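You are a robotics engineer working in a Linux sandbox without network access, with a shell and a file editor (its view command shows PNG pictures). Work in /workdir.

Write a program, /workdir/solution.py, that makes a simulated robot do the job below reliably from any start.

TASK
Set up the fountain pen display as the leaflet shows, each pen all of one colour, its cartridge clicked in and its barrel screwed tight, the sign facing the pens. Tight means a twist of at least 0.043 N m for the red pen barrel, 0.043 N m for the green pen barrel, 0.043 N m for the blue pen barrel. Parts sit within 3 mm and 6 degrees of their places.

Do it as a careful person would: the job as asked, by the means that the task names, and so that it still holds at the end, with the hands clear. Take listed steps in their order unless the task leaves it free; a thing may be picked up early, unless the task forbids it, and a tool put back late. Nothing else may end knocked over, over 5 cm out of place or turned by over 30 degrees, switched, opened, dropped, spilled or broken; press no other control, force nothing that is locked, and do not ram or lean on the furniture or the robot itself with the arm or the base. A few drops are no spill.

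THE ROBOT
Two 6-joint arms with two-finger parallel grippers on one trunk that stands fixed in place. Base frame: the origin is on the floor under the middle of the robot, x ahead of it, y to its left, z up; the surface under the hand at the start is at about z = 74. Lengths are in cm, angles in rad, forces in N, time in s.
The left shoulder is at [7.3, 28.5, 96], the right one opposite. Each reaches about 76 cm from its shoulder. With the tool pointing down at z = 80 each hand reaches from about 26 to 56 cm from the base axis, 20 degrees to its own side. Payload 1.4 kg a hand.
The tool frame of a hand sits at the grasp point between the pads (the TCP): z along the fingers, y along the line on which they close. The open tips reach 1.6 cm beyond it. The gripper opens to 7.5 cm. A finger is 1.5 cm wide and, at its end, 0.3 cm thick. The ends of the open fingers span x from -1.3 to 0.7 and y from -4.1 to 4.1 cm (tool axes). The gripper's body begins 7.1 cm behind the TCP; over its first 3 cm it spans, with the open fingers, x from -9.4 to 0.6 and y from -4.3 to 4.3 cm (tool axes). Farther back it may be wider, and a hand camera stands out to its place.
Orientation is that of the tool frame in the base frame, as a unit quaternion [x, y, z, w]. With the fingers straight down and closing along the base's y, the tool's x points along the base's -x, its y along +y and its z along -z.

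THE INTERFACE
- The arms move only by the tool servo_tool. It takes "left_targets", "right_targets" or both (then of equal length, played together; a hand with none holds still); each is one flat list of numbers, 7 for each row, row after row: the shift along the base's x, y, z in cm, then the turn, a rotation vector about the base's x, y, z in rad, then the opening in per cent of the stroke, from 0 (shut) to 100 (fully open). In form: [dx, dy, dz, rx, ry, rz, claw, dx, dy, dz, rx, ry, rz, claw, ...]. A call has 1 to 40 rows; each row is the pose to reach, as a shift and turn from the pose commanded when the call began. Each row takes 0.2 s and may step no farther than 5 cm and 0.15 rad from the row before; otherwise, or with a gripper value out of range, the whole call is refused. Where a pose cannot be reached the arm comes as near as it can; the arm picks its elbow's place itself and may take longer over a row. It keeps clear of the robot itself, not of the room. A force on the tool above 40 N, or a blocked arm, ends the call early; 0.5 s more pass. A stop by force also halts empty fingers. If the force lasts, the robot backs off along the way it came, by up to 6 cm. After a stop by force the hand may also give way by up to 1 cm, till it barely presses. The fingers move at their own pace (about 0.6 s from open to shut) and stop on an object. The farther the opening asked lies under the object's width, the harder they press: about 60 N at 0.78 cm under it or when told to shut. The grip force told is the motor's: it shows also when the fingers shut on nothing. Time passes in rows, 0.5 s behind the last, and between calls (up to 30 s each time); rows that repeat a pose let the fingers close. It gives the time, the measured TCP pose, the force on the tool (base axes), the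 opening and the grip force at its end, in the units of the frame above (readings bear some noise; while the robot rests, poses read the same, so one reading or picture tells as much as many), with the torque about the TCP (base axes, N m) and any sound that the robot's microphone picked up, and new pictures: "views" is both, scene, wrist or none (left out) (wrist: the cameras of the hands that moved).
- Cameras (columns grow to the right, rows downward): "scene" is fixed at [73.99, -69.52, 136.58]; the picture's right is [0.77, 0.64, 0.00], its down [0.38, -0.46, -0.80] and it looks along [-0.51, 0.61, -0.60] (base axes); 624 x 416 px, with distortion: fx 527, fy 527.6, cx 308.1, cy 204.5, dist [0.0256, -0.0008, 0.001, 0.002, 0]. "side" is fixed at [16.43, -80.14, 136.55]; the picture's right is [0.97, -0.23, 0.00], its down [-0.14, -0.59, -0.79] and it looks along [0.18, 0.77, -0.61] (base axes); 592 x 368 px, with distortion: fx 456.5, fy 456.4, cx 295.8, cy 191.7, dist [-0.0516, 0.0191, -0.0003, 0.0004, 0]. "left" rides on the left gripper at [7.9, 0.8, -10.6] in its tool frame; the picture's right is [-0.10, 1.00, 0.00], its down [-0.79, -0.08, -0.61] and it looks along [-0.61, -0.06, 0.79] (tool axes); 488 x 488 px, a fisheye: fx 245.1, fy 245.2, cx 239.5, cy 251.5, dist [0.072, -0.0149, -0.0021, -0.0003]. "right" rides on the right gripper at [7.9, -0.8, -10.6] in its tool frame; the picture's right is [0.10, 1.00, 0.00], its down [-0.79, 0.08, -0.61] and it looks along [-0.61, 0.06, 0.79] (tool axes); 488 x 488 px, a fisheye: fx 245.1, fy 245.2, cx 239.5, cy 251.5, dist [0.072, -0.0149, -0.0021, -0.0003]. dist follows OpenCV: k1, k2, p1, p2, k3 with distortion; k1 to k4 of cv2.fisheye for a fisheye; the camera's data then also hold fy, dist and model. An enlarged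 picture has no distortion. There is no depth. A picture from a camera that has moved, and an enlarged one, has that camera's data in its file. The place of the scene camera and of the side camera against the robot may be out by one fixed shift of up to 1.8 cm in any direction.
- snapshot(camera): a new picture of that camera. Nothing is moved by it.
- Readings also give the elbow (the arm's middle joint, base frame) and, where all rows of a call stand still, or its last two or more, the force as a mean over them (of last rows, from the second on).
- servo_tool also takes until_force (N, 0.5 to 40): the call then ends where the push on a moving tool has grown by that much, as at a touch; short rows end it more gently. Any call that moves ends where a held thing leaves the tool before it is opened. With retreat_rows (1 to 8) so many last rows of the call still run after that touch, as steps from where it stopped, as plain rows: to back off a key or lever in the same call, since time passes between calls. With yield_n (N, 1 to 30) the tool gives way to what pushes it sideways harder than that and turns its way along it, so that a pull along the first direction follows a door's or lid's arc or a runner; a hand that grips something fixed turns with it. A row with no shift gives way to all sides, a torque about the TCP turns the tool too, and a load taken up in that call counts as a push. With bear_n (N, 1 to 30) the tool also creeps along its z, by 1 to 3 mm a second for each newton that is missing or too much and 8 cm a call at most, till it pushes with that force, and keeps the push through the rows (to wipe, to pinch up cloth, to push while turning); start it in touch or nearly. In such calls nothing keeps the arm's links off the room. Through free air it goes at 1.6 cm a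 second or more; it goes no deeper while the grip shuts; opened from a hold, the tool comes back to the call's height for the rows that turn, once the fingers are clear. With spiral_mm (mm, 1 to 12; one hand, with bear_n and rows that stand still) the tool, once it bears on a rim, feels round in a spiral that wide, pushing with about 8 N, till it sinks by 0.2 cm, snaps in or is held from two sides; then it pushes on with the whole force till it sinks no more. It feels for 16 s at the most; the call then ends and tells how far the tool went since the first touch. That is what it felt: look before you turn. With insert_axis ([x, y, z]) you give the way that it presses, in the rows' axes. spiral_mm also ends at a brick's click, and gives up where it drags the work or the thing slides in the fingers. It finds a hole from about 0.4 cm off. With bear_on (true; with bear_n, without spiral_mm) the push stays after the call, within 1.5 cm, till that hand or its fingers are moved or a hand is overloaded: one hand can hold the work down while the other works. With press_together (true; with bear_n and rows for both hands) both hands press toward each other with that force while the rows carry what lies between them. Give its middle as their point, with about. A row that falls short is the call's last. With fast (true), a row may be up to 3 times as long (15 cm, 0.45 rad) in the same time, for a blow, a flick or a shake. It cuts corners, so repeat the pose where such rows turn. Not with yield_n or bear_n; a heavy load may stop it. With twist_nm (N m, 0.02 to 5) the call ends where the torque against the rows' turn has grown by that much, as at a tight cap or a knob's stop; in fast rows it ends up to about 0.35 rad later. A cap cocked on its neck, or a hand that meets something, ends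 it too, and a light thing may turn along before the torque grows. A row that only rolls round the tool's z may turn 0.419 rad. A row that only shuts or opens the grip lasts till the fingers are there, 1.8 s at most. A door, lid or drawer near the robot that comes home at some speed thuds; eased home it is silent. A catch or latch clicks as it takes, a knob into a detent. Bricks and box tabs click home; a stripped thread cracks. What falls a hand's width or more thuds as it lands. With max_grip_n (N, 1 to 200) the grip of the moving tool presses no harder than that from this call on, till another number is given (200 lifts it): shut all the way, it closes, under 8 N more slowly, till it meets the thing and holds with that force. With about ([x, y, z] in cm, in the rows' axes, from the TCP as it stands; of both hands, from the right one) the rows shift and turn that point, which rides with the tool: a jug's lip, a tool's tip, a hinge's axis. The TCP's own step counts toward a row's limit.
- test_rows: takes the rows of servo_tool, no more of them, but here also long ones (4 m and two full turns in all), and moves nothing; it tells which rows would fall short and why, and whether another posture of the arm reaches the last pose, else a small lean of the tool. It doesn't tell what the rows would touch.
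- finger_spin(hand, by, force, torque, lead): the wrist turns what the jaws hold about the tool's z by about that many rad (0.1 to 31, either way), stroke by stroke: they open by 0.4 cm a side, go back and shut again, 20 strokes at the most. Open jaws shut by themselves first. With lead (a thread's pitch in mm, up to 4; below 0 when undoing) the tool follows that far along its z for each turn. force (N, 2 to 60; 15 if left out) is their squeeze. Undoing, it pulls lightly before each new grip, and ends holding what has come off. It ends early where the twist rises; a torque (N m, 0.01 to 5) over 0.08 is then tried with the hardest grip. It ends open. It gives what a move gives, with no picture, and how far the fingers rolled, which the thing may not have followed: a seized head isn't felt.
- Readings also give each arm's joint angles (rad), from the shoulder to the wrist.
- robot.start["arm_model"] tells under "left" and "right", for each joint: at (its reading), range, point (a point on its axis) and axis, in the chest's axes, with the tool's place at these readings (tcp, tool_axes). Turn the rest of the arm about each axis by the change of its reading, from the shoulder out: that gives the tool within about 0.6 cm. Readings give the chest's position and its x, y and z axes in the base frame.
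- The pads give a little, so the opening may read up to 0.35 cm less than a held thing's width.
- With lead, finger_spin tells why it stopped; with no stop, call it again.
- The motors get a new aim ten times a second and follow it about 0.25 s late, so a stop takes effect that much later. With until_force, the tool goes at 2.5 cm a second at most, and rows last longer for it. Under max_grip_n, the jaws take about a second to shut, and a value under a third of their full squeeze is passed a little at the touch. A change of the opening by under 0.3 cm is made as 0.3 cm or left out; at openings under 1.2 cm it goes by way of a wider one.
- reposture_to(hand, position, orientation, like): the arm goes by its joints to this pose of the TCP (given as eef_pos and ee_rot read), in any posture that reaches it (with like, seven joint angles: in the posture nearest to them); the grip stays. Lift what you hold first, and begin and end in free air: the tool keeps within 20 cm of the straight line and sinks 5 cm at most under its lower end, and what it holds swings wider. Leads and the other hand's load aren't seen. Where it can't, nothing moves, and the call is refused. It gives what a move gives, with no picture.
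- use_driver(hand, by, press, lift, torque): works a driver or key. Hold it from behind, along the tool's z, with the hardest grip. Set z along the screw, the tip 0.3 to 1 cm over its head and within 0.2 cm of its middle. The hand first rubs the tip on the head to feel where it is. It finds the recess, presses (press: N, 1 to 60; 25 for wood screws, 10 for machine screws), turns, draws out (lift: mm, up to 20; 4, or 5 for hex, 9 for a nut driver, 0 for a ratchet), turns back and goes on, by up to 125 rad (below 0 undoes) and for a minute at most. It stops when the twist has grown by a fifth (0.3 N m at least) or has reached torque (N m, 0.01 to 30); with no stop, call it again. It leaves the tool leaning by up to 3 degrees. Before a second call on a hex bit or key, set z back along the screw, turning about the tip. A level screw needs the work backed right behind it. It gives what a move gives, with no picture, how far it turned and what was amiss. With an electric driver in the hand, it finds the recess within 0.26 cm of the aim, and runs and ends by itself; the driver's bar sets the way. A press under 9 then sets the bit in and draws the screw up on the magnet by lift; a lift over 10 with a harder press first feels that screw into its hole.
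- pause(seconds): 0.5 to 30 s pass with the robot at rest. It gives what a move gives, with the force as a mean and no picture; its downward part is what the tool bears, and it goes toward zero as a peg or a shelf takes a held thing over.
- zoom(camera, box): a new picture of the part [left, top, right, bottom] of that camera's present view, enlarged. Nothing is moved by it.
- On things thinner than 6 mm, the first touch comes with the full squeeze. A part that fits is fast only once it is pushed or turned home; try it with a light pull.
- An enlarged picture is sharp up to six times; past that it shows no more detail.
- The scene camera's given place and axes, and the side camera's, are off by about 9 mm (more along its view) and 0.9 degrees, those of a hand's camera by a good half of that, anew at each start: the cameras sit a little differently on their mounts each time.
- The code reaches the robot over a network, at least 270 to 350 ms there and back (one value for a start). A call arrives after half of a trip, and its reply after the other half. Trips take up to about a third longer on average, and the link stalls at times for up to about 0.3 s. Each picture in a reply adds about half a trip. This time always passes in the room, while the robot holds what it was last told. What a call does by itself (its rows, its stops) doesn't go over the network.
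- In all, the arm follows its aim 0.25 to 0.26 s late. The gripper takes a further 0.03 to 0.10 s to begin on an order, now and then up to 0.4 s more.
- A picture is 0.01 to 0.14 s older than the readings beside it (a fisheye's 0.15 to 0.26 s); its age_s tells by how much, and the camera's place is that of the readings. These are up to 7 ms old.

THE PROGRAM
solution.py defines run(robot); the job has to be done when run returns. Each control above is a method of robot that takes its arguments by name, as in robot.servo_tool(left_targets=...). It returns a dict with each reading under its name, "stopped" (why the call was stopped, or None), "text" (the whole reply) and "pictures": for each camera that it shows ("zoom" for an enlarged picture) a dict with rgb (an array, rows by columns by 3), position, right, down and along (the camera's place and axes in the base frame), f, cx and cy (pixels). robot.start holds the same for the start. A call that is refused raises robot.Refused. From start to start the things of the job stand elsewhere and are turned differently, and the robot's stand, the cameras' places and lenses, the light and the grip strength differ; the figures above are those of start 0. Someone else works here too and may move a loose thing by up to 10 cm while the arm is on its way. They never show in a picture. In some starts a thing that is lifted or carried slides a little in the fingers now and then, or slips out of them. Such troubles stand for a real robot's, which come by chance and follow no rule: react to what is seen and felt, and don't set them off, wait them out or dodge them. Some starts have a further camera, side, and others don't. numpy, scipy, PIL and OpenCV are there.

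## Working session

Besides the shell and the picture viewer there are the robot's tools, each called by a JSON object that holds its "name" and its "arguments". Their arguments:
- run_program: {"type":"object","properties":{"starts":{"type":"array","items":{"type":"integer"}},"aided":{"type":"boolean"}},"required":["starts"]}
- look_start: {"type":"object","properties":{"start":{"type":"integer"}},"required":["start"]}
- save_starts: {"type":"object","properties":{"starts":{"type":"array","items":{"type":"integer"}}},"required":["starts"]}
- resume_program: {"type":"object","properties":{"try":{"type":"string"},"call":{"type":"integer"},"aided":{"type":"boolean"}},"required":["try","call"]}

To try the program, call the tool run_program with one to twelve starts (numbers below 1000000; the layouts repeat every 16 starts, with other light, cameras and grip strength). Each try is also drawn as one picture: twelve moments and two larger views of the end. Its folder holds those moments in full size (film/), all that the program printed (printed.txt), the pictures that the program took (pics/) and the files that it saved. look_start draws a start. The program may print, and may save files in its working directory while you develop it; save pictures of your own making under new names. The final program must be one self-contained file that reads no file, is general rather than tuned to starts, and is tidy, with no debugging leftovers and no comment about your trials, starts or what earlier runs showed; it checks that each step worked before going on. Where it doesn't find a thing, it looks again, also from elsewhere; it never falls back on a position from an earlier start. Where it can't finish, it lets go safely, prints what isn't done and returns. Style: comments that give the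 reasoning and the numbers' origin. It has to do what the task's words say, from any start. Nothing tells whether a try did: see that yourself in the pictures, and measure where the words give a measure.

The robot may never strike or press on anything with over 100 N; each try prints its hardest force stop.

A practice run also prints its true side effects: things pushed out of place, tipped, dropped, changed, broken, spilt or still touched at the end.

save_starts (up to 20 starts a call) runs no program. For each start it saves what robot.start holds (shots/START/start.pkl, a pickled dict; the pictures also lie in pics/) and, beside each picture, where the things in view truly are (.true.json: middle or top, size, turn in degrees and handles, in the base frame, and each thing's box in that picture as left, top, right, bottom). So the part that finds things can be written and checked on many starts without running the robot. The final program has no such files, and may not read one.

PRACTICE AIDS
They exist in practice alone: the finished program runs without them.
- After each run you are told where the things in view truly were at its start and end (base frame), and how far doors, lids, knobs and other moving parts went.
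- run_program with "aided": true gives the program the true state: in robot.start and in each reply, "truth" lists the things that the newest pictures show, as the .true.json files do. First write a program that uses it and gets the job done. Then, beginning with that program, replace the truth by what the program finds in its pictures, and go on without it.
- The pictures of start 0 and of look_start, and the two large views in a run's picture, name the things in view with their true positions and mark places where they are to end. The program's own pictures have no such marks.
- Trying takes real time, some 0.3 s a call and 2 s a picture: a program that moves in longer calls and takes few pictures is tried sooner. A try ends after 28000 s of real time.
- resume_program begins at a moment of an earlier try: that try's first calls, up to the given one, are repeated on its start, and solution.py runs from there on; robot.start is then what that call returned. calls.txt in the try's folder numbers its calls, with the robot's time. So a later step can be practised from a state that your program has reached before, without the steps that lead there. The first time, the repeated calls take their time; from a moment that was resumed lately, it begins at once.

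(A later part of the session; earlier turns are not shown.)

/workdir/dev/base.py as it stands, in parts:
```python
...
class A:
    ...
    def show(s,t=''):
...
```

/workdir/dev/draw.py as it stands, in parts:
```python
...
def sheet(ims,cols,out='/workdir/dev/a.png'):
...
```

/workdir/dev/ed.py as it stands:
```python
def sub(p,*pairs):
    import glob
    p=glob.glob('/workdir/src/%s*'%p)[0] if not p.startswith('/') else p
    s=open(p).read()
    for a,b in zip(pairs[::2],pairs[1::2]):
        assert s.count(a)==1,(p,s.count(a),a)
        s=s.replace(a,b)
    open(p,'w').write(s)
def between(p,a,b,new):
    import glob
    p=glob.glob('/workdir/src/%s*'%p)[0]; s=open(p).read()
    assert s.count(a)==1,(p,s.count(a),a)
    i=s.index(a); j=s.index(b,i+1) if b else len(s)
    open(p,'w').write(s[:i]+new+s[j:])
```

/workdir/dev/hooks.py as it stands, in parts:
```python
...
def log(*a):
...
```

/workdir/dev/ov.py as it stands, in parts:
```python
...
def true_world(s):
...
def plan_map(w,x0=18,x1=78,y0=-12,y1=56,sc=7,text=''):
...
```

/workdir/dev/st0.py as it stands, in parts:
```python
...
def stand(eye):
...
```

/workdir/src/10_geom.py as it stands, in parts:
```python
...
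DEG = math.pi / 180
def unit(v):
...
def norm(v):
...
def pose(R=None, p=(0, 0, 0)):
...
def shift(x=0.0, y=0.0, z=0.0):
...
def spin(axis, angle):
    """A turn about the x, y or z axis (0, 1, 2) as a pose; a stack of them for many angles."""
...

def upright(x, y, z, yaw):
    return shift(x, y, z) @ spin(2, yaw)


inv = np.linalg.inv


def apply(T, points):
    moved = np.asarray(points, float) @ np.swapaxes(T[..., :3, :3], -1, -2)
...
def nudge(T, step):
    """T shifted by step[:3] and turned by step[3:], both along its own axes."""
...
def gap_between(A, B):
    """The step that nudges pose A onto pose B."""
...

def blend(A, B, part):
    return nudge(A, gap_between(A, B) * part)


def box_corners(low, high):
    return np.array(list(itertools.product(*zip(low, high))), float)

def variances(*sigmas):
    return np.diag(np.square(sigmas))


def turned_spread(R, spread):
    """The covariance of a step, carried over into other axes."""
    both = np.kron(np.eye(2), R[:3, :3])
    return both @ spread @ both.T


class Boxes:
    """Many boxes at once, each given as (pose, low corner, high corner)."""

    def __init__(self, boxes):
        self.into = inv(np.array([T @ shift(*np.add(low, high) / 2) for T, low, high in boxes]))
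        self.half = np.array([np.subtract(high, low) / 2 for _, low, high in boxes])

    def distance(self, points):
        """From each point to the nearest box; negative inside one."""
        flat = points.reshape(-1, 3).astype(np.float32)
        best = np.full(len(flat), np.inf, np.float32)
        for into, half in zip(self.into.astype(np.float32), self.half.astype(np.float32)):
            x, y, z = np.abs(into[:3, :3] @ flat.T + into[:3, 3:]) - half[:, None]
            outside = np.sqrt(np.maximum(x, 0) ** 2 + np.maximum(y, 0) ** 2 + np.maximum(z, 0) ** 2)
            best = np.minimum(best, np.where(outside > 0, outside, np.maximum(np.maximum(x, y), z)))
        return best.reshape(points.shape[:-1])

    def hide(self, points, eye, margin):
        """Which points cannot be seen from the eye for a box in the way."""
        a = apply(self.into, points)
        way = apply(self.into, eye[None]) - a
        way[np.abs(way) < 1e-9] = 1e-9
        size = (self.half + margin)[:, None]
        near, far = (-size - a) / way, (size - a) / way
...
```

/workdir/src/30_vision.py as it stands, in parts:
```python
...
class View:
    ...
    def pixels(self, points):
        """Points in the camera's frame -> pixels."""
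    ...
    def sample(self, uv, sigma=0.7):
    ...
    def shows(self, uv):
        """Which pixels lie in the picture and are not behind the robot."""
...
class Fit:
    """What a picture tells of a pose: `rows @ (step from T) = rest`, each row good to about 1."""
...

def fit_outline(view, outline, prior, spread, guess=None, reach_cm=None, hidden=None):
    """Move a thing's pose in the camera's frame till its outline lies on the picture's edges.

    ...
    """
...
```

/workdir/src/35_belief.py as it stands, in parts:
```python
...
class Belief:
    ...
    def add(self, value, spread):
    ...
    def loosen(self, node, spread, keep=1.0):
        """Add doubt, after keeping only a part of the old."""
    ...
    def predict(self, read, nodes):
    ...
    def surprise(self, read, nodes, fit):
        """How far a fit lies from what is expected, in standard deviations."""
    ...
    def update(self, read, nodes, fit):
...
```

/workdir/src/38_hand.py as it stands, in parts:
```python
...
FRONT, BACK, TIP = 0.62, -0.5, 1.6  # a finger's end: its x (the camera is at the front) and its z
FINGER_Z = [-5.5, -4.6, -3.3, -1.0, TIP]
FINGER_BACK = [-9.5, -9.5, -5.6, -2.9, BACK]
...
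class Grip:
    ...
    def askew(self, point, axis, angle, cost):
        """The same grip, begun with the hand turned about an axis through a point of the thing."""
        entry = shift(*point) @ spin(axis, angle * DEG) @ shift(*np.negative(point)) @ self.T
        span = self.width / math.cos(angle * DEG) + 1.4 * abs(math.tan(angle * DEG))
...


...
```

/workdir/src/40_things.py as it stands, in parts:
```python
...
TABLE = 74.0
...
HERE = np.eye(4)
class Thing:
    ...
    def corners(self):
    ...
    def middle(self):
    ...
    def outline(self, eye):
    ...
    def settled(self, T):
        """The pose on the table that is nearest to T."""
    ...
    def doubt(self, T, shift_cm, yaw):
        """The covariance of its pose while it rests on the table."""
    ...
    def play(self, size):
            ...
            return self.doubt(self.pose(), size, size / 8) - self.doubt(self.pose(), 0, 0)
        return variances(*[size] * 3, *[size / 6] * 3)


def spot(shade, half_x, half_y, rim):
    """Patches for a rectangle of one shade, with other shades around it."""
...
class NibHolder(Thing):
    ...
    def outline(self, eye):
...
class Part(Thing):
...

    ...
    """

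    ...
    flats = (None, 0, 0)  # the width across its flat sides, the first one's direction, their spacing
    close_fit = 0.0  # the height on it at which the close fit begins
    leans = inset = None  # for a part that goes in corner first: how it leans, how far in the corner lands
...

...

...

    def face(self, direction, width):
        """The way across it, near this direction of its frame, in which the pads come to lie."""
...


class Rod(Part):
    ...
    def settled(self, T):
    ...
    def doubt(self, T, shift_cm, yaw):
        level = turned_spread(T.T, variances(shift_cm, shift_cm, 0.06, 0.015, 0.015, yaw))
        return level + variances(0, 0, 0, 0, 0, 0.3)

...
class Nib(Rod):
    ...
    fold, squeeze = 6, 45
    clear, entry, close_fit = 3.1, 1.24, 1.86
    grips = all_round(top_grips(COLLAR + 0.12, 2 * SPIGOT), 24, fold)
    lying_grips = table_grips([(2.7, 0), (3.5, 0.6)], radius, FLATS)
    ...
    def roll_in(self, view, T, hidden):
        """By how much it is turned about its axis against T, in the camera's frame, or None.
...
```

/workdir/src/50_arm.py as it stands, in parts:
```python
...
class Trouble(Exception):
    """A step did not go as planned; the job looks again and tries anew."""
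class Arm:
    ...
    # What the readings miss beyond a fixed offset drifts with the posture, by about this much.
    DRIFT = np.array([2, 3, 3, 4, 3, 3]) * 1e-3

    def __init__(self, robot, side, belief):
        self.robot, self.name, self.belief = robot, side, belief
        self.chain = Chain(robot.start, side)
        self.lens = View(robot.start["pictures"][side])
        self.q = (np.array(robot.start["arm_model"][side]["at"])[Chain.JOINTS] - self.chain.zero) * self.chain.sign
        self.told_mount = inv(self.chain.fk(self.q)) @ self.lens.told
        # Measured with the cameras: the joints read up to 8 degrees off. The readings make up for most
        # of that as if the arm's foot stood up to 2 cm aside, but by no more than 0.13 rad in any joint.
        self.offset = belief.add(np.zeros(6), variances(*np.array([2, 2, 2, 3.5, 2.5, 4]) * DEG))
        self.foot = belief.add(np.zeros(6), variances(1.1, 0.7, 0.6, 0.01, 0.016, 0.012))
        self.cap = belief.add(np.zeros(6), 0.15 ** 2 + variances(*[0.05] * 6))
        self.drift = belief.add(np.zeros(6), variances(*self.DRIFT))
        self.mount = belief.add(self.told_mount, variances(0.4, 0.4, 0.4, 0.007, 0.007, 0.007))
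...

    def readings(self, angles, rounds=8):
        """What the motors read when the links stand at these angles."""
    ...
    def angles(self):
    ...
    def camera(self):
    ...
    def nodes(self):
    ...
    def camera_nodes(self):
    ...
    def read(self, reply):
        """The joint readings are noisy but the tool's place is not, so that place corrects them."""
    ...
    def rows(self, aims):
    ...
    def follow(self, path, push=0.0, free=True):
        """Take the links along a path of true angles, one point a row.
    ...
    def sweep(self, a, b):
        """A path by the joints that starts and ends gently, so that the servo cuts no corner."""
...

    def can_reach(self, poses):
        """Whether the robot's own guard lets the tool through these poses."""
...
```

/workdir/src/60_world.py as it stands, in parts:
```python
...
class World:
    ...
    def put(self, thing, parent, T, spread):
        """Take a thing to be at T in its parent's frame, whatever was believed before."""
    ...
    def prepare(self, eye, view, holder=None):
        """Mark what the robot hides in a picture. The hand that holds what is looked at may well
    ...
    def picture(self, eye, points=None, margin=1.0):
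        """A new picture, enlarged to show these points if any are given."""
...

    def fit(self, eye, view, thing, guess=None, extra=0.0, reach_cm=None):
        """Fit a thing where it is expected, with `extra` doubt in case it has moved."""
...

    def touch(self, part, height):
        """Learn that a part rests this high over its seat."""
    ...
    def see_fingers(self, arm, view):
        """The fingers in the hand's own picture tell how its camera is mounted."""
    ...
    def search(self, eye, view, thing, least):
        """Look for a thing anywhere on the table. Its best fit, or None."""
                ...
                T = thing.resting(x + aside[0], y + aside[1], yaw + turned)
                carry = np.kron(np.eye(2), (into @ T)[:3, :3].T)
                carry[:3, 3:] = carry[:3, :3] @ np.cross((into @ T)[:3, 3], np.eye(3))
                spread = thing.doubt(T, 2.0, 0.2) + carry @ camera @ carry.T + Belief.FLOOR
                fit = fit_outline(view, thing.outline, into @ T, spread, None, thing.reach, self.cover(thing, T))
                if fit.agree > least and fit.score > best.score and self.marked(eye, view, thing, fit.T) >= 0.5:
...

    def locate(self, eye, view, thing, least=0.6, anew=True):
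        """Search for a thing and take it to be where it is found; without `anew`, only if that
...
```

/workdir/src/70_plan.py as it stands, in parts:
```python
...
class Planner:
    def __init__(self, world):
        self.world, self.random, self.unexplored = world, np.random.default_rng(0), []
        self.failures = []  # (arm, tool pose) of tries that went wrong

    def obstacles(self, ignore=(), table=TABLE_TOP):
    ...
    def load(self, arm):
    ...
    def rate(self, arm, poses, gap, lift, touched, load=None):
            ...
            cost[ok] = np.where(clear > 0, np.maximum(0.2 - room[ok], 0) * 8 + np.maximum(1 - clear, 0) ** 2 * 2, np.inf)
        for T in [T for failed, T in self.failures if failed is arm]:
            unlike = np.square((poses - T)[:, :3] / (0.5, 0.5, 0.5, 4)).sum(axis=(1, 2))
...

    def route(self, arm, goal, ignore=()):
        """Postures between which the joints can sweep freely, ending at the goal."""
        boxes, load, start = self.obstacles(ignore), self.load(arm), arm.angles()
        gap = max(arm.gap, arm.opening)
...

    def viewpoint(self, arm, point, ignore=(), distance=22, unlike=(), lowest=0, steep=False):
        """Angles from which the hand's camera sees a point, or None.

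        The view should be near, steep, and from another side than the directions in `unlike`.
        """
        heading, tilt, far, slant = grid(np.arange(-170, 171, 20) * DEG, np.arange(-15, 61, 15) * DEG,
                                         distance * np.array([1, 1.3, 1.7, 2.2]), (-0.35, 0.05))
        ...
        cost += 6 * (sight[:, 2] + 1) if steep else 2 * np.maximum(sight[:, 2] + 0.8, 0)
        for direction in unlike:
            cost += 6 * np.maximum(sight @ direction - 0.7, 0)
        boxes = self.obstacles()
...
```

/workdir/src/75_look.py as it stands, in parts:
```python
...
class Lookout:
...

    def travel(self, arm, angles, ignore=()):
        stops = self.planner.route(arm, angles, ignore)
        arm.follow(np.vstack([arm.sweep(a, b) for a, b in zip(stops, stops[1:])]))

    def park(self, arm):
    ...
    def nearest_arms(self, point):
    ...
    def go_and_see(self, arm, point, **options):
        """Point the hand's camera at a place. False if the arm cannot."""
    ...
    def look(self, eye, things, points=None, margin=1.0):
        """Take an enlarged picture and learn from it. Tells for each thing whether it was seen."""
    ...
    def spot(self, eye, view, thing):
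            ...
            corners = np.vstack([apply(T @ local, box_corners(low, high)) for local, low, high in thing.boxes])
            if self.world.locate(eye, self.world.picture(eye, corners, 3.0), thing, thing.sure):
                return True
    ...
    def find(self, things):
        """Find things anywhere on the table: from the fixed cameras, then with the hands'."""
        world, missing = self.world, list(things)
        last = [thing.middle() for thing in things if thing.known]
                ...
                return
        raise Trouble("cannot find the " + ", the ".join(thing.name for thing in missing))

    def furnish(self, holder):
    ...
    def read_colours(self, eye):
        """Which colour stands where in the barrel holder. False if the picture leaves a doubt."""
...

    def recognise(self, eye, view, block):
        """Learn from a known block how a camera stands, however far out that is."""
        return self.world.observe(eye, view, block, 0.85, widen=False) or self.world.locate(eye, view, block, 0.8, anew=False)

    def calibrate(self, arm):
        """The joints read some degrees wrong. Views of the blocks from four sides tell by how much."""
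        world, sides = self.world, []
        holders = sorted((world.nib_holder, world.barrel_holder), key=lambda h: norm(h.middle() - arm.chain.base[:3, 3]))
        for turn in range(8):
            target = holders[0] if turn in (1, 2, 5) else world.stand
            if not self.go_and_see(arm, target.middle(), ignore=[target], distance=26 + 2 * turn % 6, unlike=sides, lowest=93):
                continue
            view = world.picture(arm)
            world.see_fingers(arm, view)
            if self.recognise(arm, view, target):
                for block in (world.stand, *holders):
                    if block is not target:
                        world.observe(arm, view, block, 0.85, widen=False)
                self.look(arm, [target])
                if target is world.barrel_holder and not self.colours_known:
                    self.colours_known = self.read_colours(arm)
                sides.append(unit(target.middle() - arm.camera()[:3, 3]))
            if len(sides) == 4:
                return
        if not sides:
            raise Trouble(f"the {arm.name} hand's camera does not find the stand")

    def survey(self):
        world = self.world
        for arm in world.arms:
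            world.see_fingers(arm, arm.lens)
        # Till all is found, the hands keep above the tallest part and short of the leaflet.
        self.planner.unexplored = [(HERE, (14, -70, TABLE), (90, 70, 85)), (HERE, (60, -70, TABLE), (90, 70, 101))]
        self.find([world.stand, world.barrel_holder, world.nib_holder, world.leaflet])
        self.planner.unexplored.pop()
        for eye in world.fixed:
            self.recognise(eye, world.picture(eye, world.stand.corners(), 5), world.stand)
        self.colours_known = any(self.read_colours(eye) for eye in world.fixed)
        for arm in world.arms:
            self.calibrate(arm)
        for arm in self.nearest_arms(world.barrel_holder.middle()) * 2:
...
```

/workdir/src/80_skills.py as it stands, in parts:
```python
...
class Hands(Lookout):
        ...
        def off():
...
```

View /workdir/start0/pics/000_scene.png

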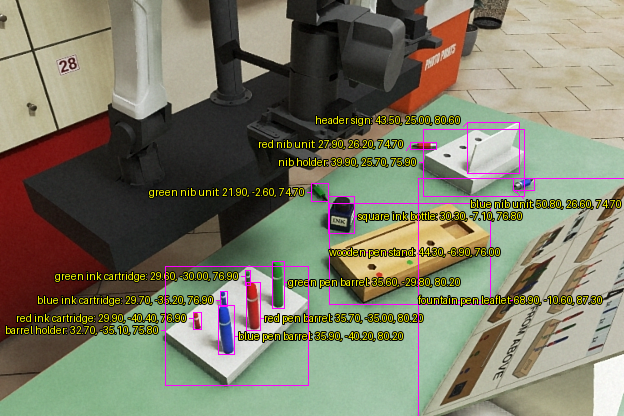

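```bash
cd /workdir && cat dev/ov.py dev/draw.py dev/feas.py dev/m2.py; ls runs | tail -20; ls shots
```

```text
exec(open('/workdir/dev/lib.py').read())
NAME={'stand':'wooden pen stand','nib holder':'nib holder','barrel holder':'barrel holder','bottle':'square ink bottle','leaflet':'fountain pen leaflet','sign':'header sign'}
def tpose(th,tr):
    n=NAME.get(th.name,th.name.replace('cartridge','ink cartridge').replace(' barrel',' pen barrel'))
    t=tr[n]; x,y,z=t['centre']; yaw=t['yaw']*DEG
    if isinstance(th,Nib): return upright(x,y,z,yaw-math.pi/2)@spin(1,math.pi/2)@shift(z=-2.9)
    if isinstance(th,(Rod,Sign,Bottle)): return upright(x,y,t['foot_top_z'][0],yaw)
    return th.resting(x,y,yaw)
def fitfree(v,th,T0,uv=None,sp=(0.5,0.08)):
    T=inv(v.told)@T0
    if uv is not None:   # uv: pixel of the thing's middle
        c=apply(T,np.mean([np.add(b[1],b[2])/2 for b in th.boxes],axis=0)); d=norm(c); r=unit(np.r_[(np.array(uv)-v.centre)/v.f,1])
        T=pose(swing(unit(c),r))@T
    best=None
    rolls=np.arange(0,60,15)*DEG if isinstance(th,Nib) else [0]
    for r in rolls:
      for k in range(5):
        g=shift(*(np.random.default_rng(k).normal(size=3)*0.3*(k>0)))@T@spin(2,r)
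        f=fit_outline(v,th.outline,g,variances(*[sp[0]*2]*3,*[sp[1]]*3),None,0.6)
        if best is None or f.score>best.score: best=f
    return best
def true_world(s):
    w=World(Fake(s)); tr=truth(s); Z=1e-6*np.eye(6)
    for th in w.things:
        if th is w.leaflet: continue
        par={Cartridge:w.barrel_holder,Barrel:w.barrel_holder,Sign:w.nib_holder}.get(type(th))
        T=tpose(th,tr) if th is not w.sign else w.nib_holder.pose()@NibHolder.SIGN
        w.put(th,par,T if par is None else inv(par.pose())@T,Z)
    e=w.fixed[0]
    w.observe(e,e.lens,w.stand)
    if not w.locate(e,e.lens,w.leaflet,0.4): print('no leaflet')
    return w
def plan_map(w,x0=18,x1=78,y0=-12,y1=56,sc=7,text=''):
    im=np.full((int((x1-x0)*sc),int((y1-y0)*sc),3),40,np.uint8)
    px=lambda P:np.c_[(y1-P[:,1])*sc,(x1-P[:,0])*sc]
    for y in(30,-30):
        for r in(50,60): cv2.circle(im,tuple(int(v) for v in px(np.array([[6,y]]))[0]),r*sc,(70,70,70),1)
    for th in w.known():
        col={'red':(255,60,60),'green':(60,255,60),'blue':(90,140,255)}.get(getattr(th,'colour',''),(200,200,200))
        for T,lo,hi in th.placed_boxes():
            cv2.polylines(im,[cv2.convexHull((16*px(apply(T,box_corners(lo,hi)))).astype(np.int32))],True,col,1,cv2.LINE_AA,4)
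    cv2.putText(im,text,(3,14),0,0.5,(255,255,0),1)
    return im
def draw(view,items,sc=1.0,gamma=0.75,text=None):
    """items: (outline fn, T in camera frame)"""
    im=(255*(view.rgb/255)**gamma).astype(np.uint8)
    im[view.hidden>0]=im[view.hidden>0]*0.85+np.array([22,0,22])
    im=cv2.resize(im,None,fx=sc,fy=sc,interpolation=cv2.INTER_CUBIC if sc>=1 else cv2.INTER_AREA)
    for it in items:
        outline,T=it[:2]; col=it[2] if len(it)>2 else (0,255,255)
        P=apply(T,outline(inv(T)[:3,3])[:,:3]); P=P[P[:,2]>1]
        for u in view.pixels(P):
            x,y=(int(round(x)) for x in np.clip((u+.5)*sc-.5,-99,9999))
            if sc*view.f[0]/np.linalg.norm(T[:3,3])>12: cv2.circle(im,(x,y),1,col,-1)
            elif 0<=x<im.shape[1] and 0<=y<im.shape[0]: im[y,x]=col
    if text:
        for k,l in enumerate(text.split('\n')):
            cv2.putText(im,l,(3,12+13*k),0,0.42,(0,0,0),3); cv2.putText(im,l,(3,12+13*k),0,0.42,(255,255,0),1)
    return im
def sheet(ims,cols,out='/workdir/dev/a.png'):
    h=max(i.shape[0] for i in ims); w=max(i.shape[1] for i in ims); rows=(len(ims)+cols-1)//cols
    M=np.zeros((rows*h,cols*w,3),np.uint8)
    for k,i in enumerate(ims): M[k//cols*h:k//cols*h+i.shape[0],k%cols*w:k%cols*w+i.shape[1]]=i
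    cv2.imwrite(out,M[...,::-1])
exec(open('/workdir/dev/ov.py').read())
def tilt(g): return math.degrees(math.atan2(-g.T[2,0],-g.T[2,2]))
for s in map(int,sys.argv[2:]):
    w=true_world(s); P=Planner(w); out=[]; t0=time.time()
    for a in w.arms:
        side=np.sign(a.chain.base[1,3]); a.q=a.solve(placed(aimed(0.9*side,0),(23,50*side,99)))[0]
    for part in [*w.nibs.values(),*w.cartridges.values(),*w.barrels.values(),w.sign,w.bottle]:
        if part.name.split()[-1][0] in sys.argv[1] or (part is w.bottle and 'o' in sys.argv[1]):
            pl=P.fetching(part)
            out.append('%s:%s'%(part.name[0]+part.name.split()[-1][0],'NONE' if pl is None else '%.1f%s%s'%(pl[0],pl[1].name[0],'>' if pl[4] else '')))
        w.put(part,part.base,part.seat,1e-6*np.eye(6))
    print(s,' '.join(out),'%.0fs'%(time.time()-t0),flush=True)
def main(robot):
    job=DEV.job=Job(robot); w=job.world; arm=w.arms[0]
    job.planner.unexplored=[(HERE,(14,-70,TABLE),(90,70,85))]
    job.park(w.arms[1]); rec=[]
    for a,b in ((0.45,1.2),(0.62,0.94),(0.7,0.8),(0.89,0.53),(1.0,0.8),(0.45,1.2)):
        q=np.array([-0.6,a,b,2.87-a-b,0,0]); 
        if a==1.0: q[3]=0.7
        arm.follow(arm.sweep(arm.angles(),q))
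        ps={c:robot.snapshot(camera=c)['pictures'][c] for c in('left','scene','side')}
        r=robot.pause(seconds=3); ps['late']=robot.snapshot(camera='left')['pictures']['left']
        rec.append((arm.q.copy(),ps,arm.reply['text']))
    pickle.dump(rec,open('rec.pkl','wb'))
012_start0
013_start0
014_start0
015_start0
016_start0
016_start13
017_start0
018_start0
019_start0
020_start0
021_start0
022_start0
023_start0
023_start10
023_start4
023_start5
023_start8
023_start9
024_start4
025_start4
0
1
10
11
12
13
14
15
2
3
4
5
6
7
8
9
```

```bash
cd /workdir && cat > /tmp/p1.py <<'EOF'
exec(open('/workdir/dev/ed.py').read())
between('10','def turned_spread','class Boxes','''def carried(T, spread):
    """The covariance of a frame's step, as a step of a thing that is fixed at T in that frame."""
    back = T[:3, :3].T
    carry = np.kron(np.eye(2), back)
    carry[:3, 3:] = back @ np.cross(T[:3, 3], np.eye(3))
    return carry @ spread @ carry.T


''')
sub('10','float)\n\n\n\ndef variances','float)\n\n\ndef variances',
 '''def upright(x, y, z, yaw):
    return shift(x, y, z) @ spin(2, yaw)
''','''def upright(x, y, z, yaw):
    return shift(x, y, z) @ spin(2, yaw)


def about(point, T):
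    """The turn T, made about a point."""
    return shift(*point) @ T @ shift(*np.negative(point))
''',
'''def blend(A, B, part):
    return nudge(A, gap_between(A, B) * part)


''','')
sub('38','entry = shift(*point) @ spin(axis, angle * DEG) @ shift(*np.negative(point)) @ self.T','entry = about(point, spin(axis, angle * DEG)) @ self.T',
 "FINGER_Z = [","PAD = np.array([0, 0, TIP - 0.5])   # where small things are held\nFINGER_Z = [")
sub('40','level = turned_spread(T.T, variances(','level = carried(pose(T[:3, :3]), variances(',
'''        return variances(*[size] * 3, *[size / 6] * 3)
''','''        spread = variances(*[size] * 3, *[size / 6] * 3)
        if not isinstance(self.parent, Thing):  # between two pads it swivels more easily still
            spread += carried(shift(*-PAD) @ self.node.value, variances(0, 0, 0, 0, size / 3, 0))
        return spread
''')
sub('30','''def fit_outline(view''','''def likely_poses(view, outline, T, spread, hidden):
    """Of thousands of poses drawn around T, the few at which the outline lies best on changes of colour."""
    eye = inv(T)[:3, 3]
    edges = outline(eye)
    edges = edges[~hidden(edges[:, :3], eye)]
    edges = edges[::1 + len(edges) // 120]
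    steps = np.random.default_rng(0).multivariate_normal(np.zeros(6), spread, 4000, check_valid="ignore")
    poses = np.tile(np.eye(4), (len(steps), 1, 1))
    poses[:, :3, :3], poses[:, :3, 3] = Rotation.from_rotvec(steps[:, 3:]).as_matrix(), steps[:, :3]
    poses, blur = T @ poses, max(1, round(0.08 * view.f[0] / norm(eye)))
    inner, outer = (view.pixels(apply(poses, edges[:, :3] + way * edges[:, 6:9])) for way in (-0.16, 0.16))
    change = np.log(view.sample(outer, blur) + 14) - np.log(view.sample(inner, blur) + 14)
    # A change of the expected kind says more than just any change.
    strength = np.where(edges[:, 9:12].any(axis=1), np.tanh((change * edges[:, 9:12]).sum(axis=2) / 0.4),
                        0.5 * np.tanh(np.linalg.norm(change, axis=2) / 0.4))
    score = np.where(view.shows(inner) & view.shows(outer), strength, 0.2) @ edges[:, 12]
    places, found = view.pixels(apply(poses, edges[::8, :3])), []
    for _ in range(5):
        found.append(score.argmax())
        score[np.linalg.norm(places - places[found[-1]], axis=2).mean(axis=1) < 3 * blur] = -np.inf
    return poses[found]


def fit_outline(view''')
between('60','    def fit(self, eye','    def touch','''    def expect(self, eye, thing):
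        """A thing's pose in a camera's frame, and its covariance."""
        T, spread = self.belief.predict(lambda: inv(eye.camera()) @ thing.pose(), eye.camera_nodes() + thing.nodes())
        return T, spread + Belief.FLOOR

    def learn(self, eye, thing, fit):
        self.belief.update(lambda: inv(eye.camera()) @ thing.pose(), eye.camera_nodes() + thing.nodes(), fit)

    def fit(self, eye, view, thing, widen):
        """Fit a thing where it is expected; with `widen`, also nearby in case it has shifted."""
        (T, spread), cover = self.expect(eye, thing), self.cover(thing, thing.pose())
        fit = fit_outline(view, thing.outline, T, spread, hidden=cover)
        if widen and fit.seen >= 14 and fit.agree < 0.8:
            play = thing.play(0.5)
            wider = max((fit_outline(view, thing.outline, T, spread + play, guess, 0.35, cover)
                         for guess in likely_poses(view, thing.outline, T, spread + play, cover)), key=lambda f: f.score)
            if wider.seen >= 14 and wider.agree > max(fit.agree + 0.12, 0.66):
                self.belief.loosen(thing.node, play)
                return wider
        return fit

    def observe(self, eye, view, thing, least=0.6, widen=True):
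        """Learn from a picture where a thing is. True if it is seen, False if it should show and
        does not, None if too little of it could show."""
        self.prepare(eye, view, thing.parent)
        fit = self.fit(eye, view, thing, widen)
        if fit.seen < 14:
            return None
        # Past the fingers that hold it by its end, a hand's own camera misjudges a nib unit's turn.
        if isinstance(thing, Nib) and fit.agree > 0.5 and not (thing.parent is eye and thing.held_by_end()):
            cover = self.cover(thing, thing.pose())
            roll = thing.roll_in(view, fit.T, cover)
            if roll is not None:
                self.belief.loosen(thing.node, variances(0, 0, 0, 0, 0, roll / 2))
                self.learn(eye, thing, Fit(fit.T, np.eye(6)[5:] / 0.02, np.array([roll / 0.02])))
                fit = fit_outline(view, thing.outline, *self.expect(eye, thing), fit.T @ spin(2, roll), hidden=cover)
        if fit.agree < least:
            return False
        self.learn(eye, thing, fit)
        return True

''')
sub('60','''                carry = np.kron(np.eye(2), (into @ T)[:3, :3].T)
                carry[:3, 3:] = carry[:3, :3] @ np.cross((into @ T)[:3, 3], np.eye(3))
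                spread = thing.doubt(T, 2.0, 0.2) + carry @ camera @ carry.T + Belief.FLOOR
''','''                spread = thing.doubt(T, 2.0, 0.2) + carried(into @ T, camera) + Belief.FLOOR
''')
between('60','    def locate(self',None,'''    def surprise(self, eye, thing, fit):
        return self.belief.surprise(lambda: inv(eye.camera()) @ thing.pose(), eye.camera_nodes() + thing.nodes(), fit)

    def locate(self, eye, view, thing):
        """Search for a thing and take it to be where it is found."""
        fit = self.search(eye, view, thing, thing.sure)
        if fit is not None:
            T = thing.settled(eye.camera() @ fit.T)
            self.put(thing, None, T, thing.doubt(T, 10, 0.5))
            self.learn(eye, thing, fit)
        return fit is not None
''')
sub('40','''    def face(self''','''    def held_by_end(self):
        """Whether a hand holds it from above, as it must to set it in place."""
        T = self.node.value
        return T[2, 2] < 0.1 and abs(T[1, 2]) < 0.3 and apply(inv(T), PAD)[2] > self.handle

    def face(self''',
 "    close_fit = 0.0  #","    handle = 0.0    # a hand that is to set it in place must hold it above this height\n    close_fit = 0.0  #",
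 "    clear, entry, close_fit = 3.1, 1.24, 1.86\n","    clear, entry, close_fit, handle = 3.1, 1.24, 1.86, 4.5\n")
sub('50','''        # Measured with the cameras: the joints read up to 8 degrees off. The readings make up for most
        # of that as if the arm's foot stood up to 2 cm aside, but by no more than 0.13 rad in any joint.
        self.offset = belief.add(np.zeros(6), variances(*np.array([2, 2, 2, 3.5, 2.5, 4]) * DEG))
        self.foot = belief.add(np.zeros(6), variances(1.1, 0.7, 0.6, 0.01, 0.016, 0.012))
        self.cap = belief.add(np.zeros(6), 0.15 ** 2 + variances(*[0.05] * 6))
''','''        self.offset, self.foot, self.cap = (belief.add(np.zeros(6), spread) for spread in self.ERRORS)
''','''    DRIFT = np.array([2, 3, 3, 4, 3, 3]) * 1e-3
''','''    DRIFT = np.array([2, 3, 3, 4, 3, 3]) * 1e-3
    # Measured with the cameras: the joints read up to 8 degrees off. The readings make up for most
    # of that as if the arm's foot stood up to 2 cm aside, but by no more than 0.13 rad in any joint.
    ERRORS = (variances(*np.array([2, 2, 2, 3.5, 2.5, 4]) * DEG), variances(1.1, 0.7, 0.6, 0.01, 0.016, 0.012),
              0.15 ** 2 + variances(*[0.05] * 6))
''','''    def readings(self''','''    def unsettle(self, share):
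        """Doubt what has been learnt about the joints again, by a share of the first doubt."""
        for node, spread in zip((self.offset, self.foot, self.cap), self.ERRORS):
            self.belief.loosen(node, share ** 2 * spread)

    def readings(self''')
between('50','    def can_reach',None,'''    def can_follow(self, path):
        """Whether the robot's own guard lets the arm along a path."""
        aims = self.readings(path[::-1][::1 + len(path) // 40][::-1]) + self.sag
        return "fall short" not in self.robot.test_rows(**self.rows(aims))["text"]
''')
sub('70',"self.failures = []  # (arm, tool pose) of tries that went wrong","self.tried = []  # (arm, tool pose): after a trouble, other poses are preferred to these",
 "for T in [T for failed, T in self.failures if failed is arm]:","for T in [T for used, T in self.tried if used is arm]:",
 "unlike=(), lowest=0, steep=False):","unlike=(), lowest=0, steep=False, bent=False):",
 "from another side than the directions in `unlike`.\n","from another side than the directions in `unlike`.\n        With `bent` the elbow is well bent, so that the joints' errors are easy to tell apart.\n",
 "        for direction in unlike:\n","        cost += 20 * bent * np.maximum(0.95 - angles[:, 2] - arm.chain.bend, 0)\n        for direction in unlike:\n")
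sub('75','''    def travel(self, arm, angles, ignore=()):
        stops = self.planner.route(arm, angles, ignore)
        arm.follow(np.vstack([arm.sweep(a, b) for a, b in zip(stops, stops[1:])]))
''','''    def way(self, arm, angles):
        stops = self.planner.route(arm, angles)
        return np.vstack([arm.sweep(a, b) for a, b in zip(stops, stops[1:])])

    def travel(self, arm, angles):
        arm.follow(self.way(arm, angles))
''','thing, thing.sure):','thing):',
 "from the fixed cameras, then with the hands'.\"\"\"","from the fixed cameras, then with the hands'.\n        What is not found is left unknown.\"\"\"",
 '''        raise Trouble("cannot find the " + ", the ".join(thing.name for thing in missing))
''','')
between('75','    def recognise',None,'''    def recognise(self, eye, view, block):
        """Learn from a known block how a camera stands, however far out that is."""
        world = self.world
        if world.observe(eye, view, block, 0.85, widen=False):
            return True
        fit = world.search(eye, view, block, 0.8)
        if fit is None:
            return False
        if world.surprise(eye, block, fit) > 6 and eye in world.arms:
            if block is world.stand and self.follow_stand():
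                return self.recognise(eye, view, block)
            eye.unsettle(0.7)
        if world.surprise(eye, block, fit) > 6:
            return False
        world.learn(eye, block, fit)
        return True

    def follow_stand(self):
        """The stand is loose. If a fixed camera misses it, it is found anew; tells whether it had moved."""
        world, before = self.world, self.world.stand.pose()
        for eye in world.fixed:
            if world.observe(eye, world.picture(eye, world.stand.corners(), 3), world.stand, 0.7):
                break
            if self.spot(eye, world.picture(eye), world.stand):
                break
        return norm(gap_between(before, world.stand.pose()) * (1, 1, 1, 0, 0, 10)) > 1

    def calibrate(self, arm):
        """The joints read some degrees wrong. Views of the blocks from four sides tell by how much."""
        world, sides = self.world, []
        holders = sorted((world.nib_holder, world.barrel_holder), key=lambda h: norm(h.middle() - arm.chain.base[:3, 3]))
        for turn in range(8):
            target = holders[0] if turn in (1, 2, 5) else world.stand
            if not self.go_and_see(arm, target.middle(), ignore=[target], distance=26 + 2 * turn % 6, unlike=sides,
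                                   lowest=93, bent=len(sides) < 3):
                continue
            view = world.picture(arm)
            world.see_fingers(arm, view)
            if self.recognise(arm, view, target):
                for block in (world.stand, *holders):
                    if block is not target:
                        world.observe(arm, view, block, 0.85, widen=False)
                self.look(arm, [target])
                if target is world.barrel_holder and not self.colours_known:
                    self.colours_known = self.read_colours(arm)
                sides.append(unit(target.middle() - arm.camera()[:3, 3]))
            if len(sides) == 4:
                return
        if not sides:
            raise Trouble(f"the {arm.name} hand's camera does not find the stand")

    def survey(self):
        world = self.world
        for arm in world.arms:
            world.see_fingers(arm, arm.lens)
        # Till all is found, the hands keep above the tallest part and short of the leaflet.
        self.planner.unexplored = [(HERE, (60, -70, TABLE), (90, 70, 101)), (HERE, (14, -70, TABLE), (90, 70, 85))]
        blocks = [world.stand, world.barrel_holder, world.nib_holder]
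        self.find(blocks + [world.leaflet])
        for block in blocks:
            if not block.known:
                raise Trouble(f"cannot find the {block.name}")
        if world.leaflet.known:
            del self.planner.unexplored[0]
        for eye in world.fixed:
            self.recognise(eye, world.picture(eye, world.stand.corners(), 5), world.stand)
        self.colours_known = any(self.read_colours(eye) for eye in world.fixed)
        for arm in world.arms:
            self.calibrate(arm)
        for arm in self.nearest_arms(world.barrel_holder.middle()) * 2:
            if not self.colours_known and self.go_and_see(arm, world.barrel_holder.middle(), ignore=world.things):
                self.colours_known = self.read_colours(arm)
        if not self.colours_known:
            raise Trouble("cannot tell the colours in the barrel holder")
        self.find([world.bottle, *world.nibs.values()])
        self.planner.unexplored.pop()
''')
sub('70','def route(self, arm, goal, ignore=()):','def route(self, arm, goal):','self.obstacles(ignore), self.load(arm), arm.angles()','self.obstacles(), self.load(arm), arm.angles()')
EOF
python /tmp/p1.py; cat dev/lib.py; cat > /tmp/map.py <<'EOF'
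exec(open('/workdir/dev/ov.py').read())
ims=[]
for s in (2,6,14,1,3,7):
    w=true_world(s); ims.append(plan_map(w,14,76,-56,56,4,str(s)))
    print(s,[(n.colour,n.middle().round(1)[:2].tolist()) for n in w.nibs.values()])
sheet(ims,2)
EOF
python /tmp/map.py
```

```text
import glob,json,pickle,sys,os,time
for f in sorted(glob.glob('/workdir/src/[0-8]*.py')): exec(compile(open(f).read(),f,'exec'))
np.set_printoptions(precision=2,suppress=True,linewidth=170)
exec(open('/workdir/dev/draw.py').read())
def loadpic(f):
    p={k:(np.array(v) if isinstance(v,list) else v) for k,v in json.load(open(f[:-4]+'.json')).items()}
    p['rgb']=cv2.imread(f)[...,::-1].copy(); return p
def truth(s):
    T={}
    for f in glob.glob(f'/workdir/shots/{s%16}/pics/*.true.json'):
        for t in json.load(open(f))['things']: T[t['name']]=t
    return T
class Fake:
    def __init__(s,n): s.start=pickle.load(open(f'/workdir/shots/{n}/start.pkl','rb'))Traceback (most recent call last):
  File "/tmp/map.py", line 4, in <module>
    w=true_world(s); ims.append(plan_map(w,14,76,-56,56,4,str(s)))
  File "<string>", line 31, in true_world
TypeError: World.locate() takes 4 positional arguments but 5 were given
```

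View /workdir/dev/a.png

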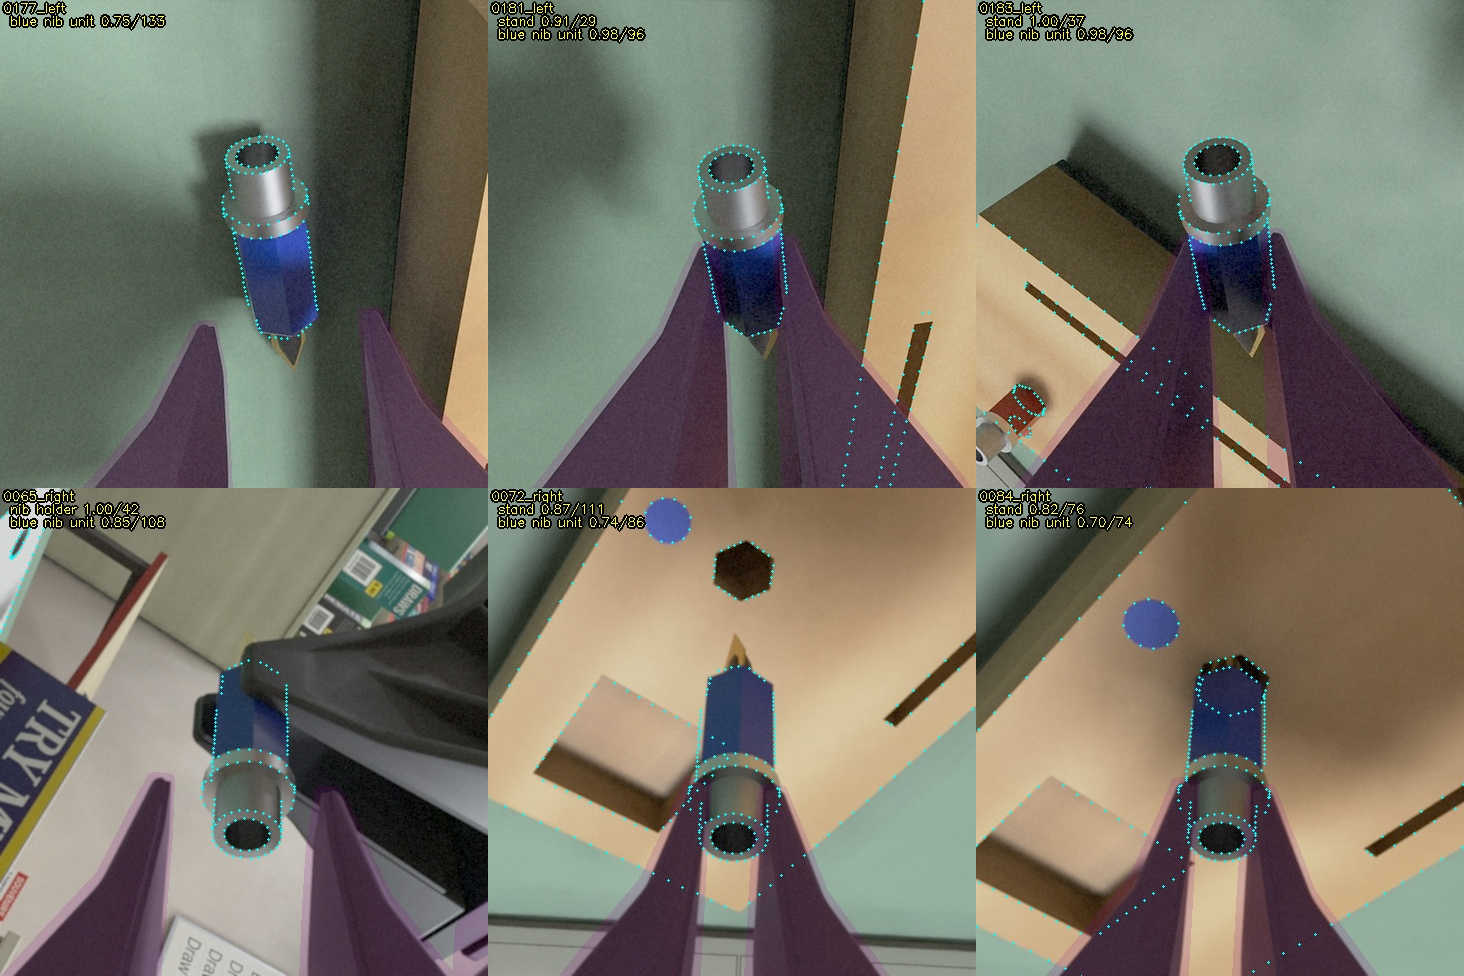

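```bash
cd /workdir && sed -i 's/w.leaflet,0.4)/w.leaflet)/' dev/ov.py && python /tmp/map.py
```

```text
2 [('red', [39.2, 36.7]), ('green', [55.6, 46.9]), ('blue', [42.3, 49.2])]
6 [('red', [43.8, 16.3]), ('green', [48.7, 33.8]), ('blue', [54.1, 20.7])]
14 [('red', [41.7, 21.7]), ('green', [61.7, 31.4]), ('blue', [64.9, 25.2])]
1 [('red', [50.6, 34.4]), ('green', [41.5, 17.7]), ('blue', [62.9, 15.5])]
3 [('red', [54.4, 5.4]), ('green', [38.4, -10.1]), ('blue', [45.2, 19.5])]
7 [('red', [50.2, 30.7]), ('green', [49.7, -8.2]), ('blue', [54.6, 32.4])]
```

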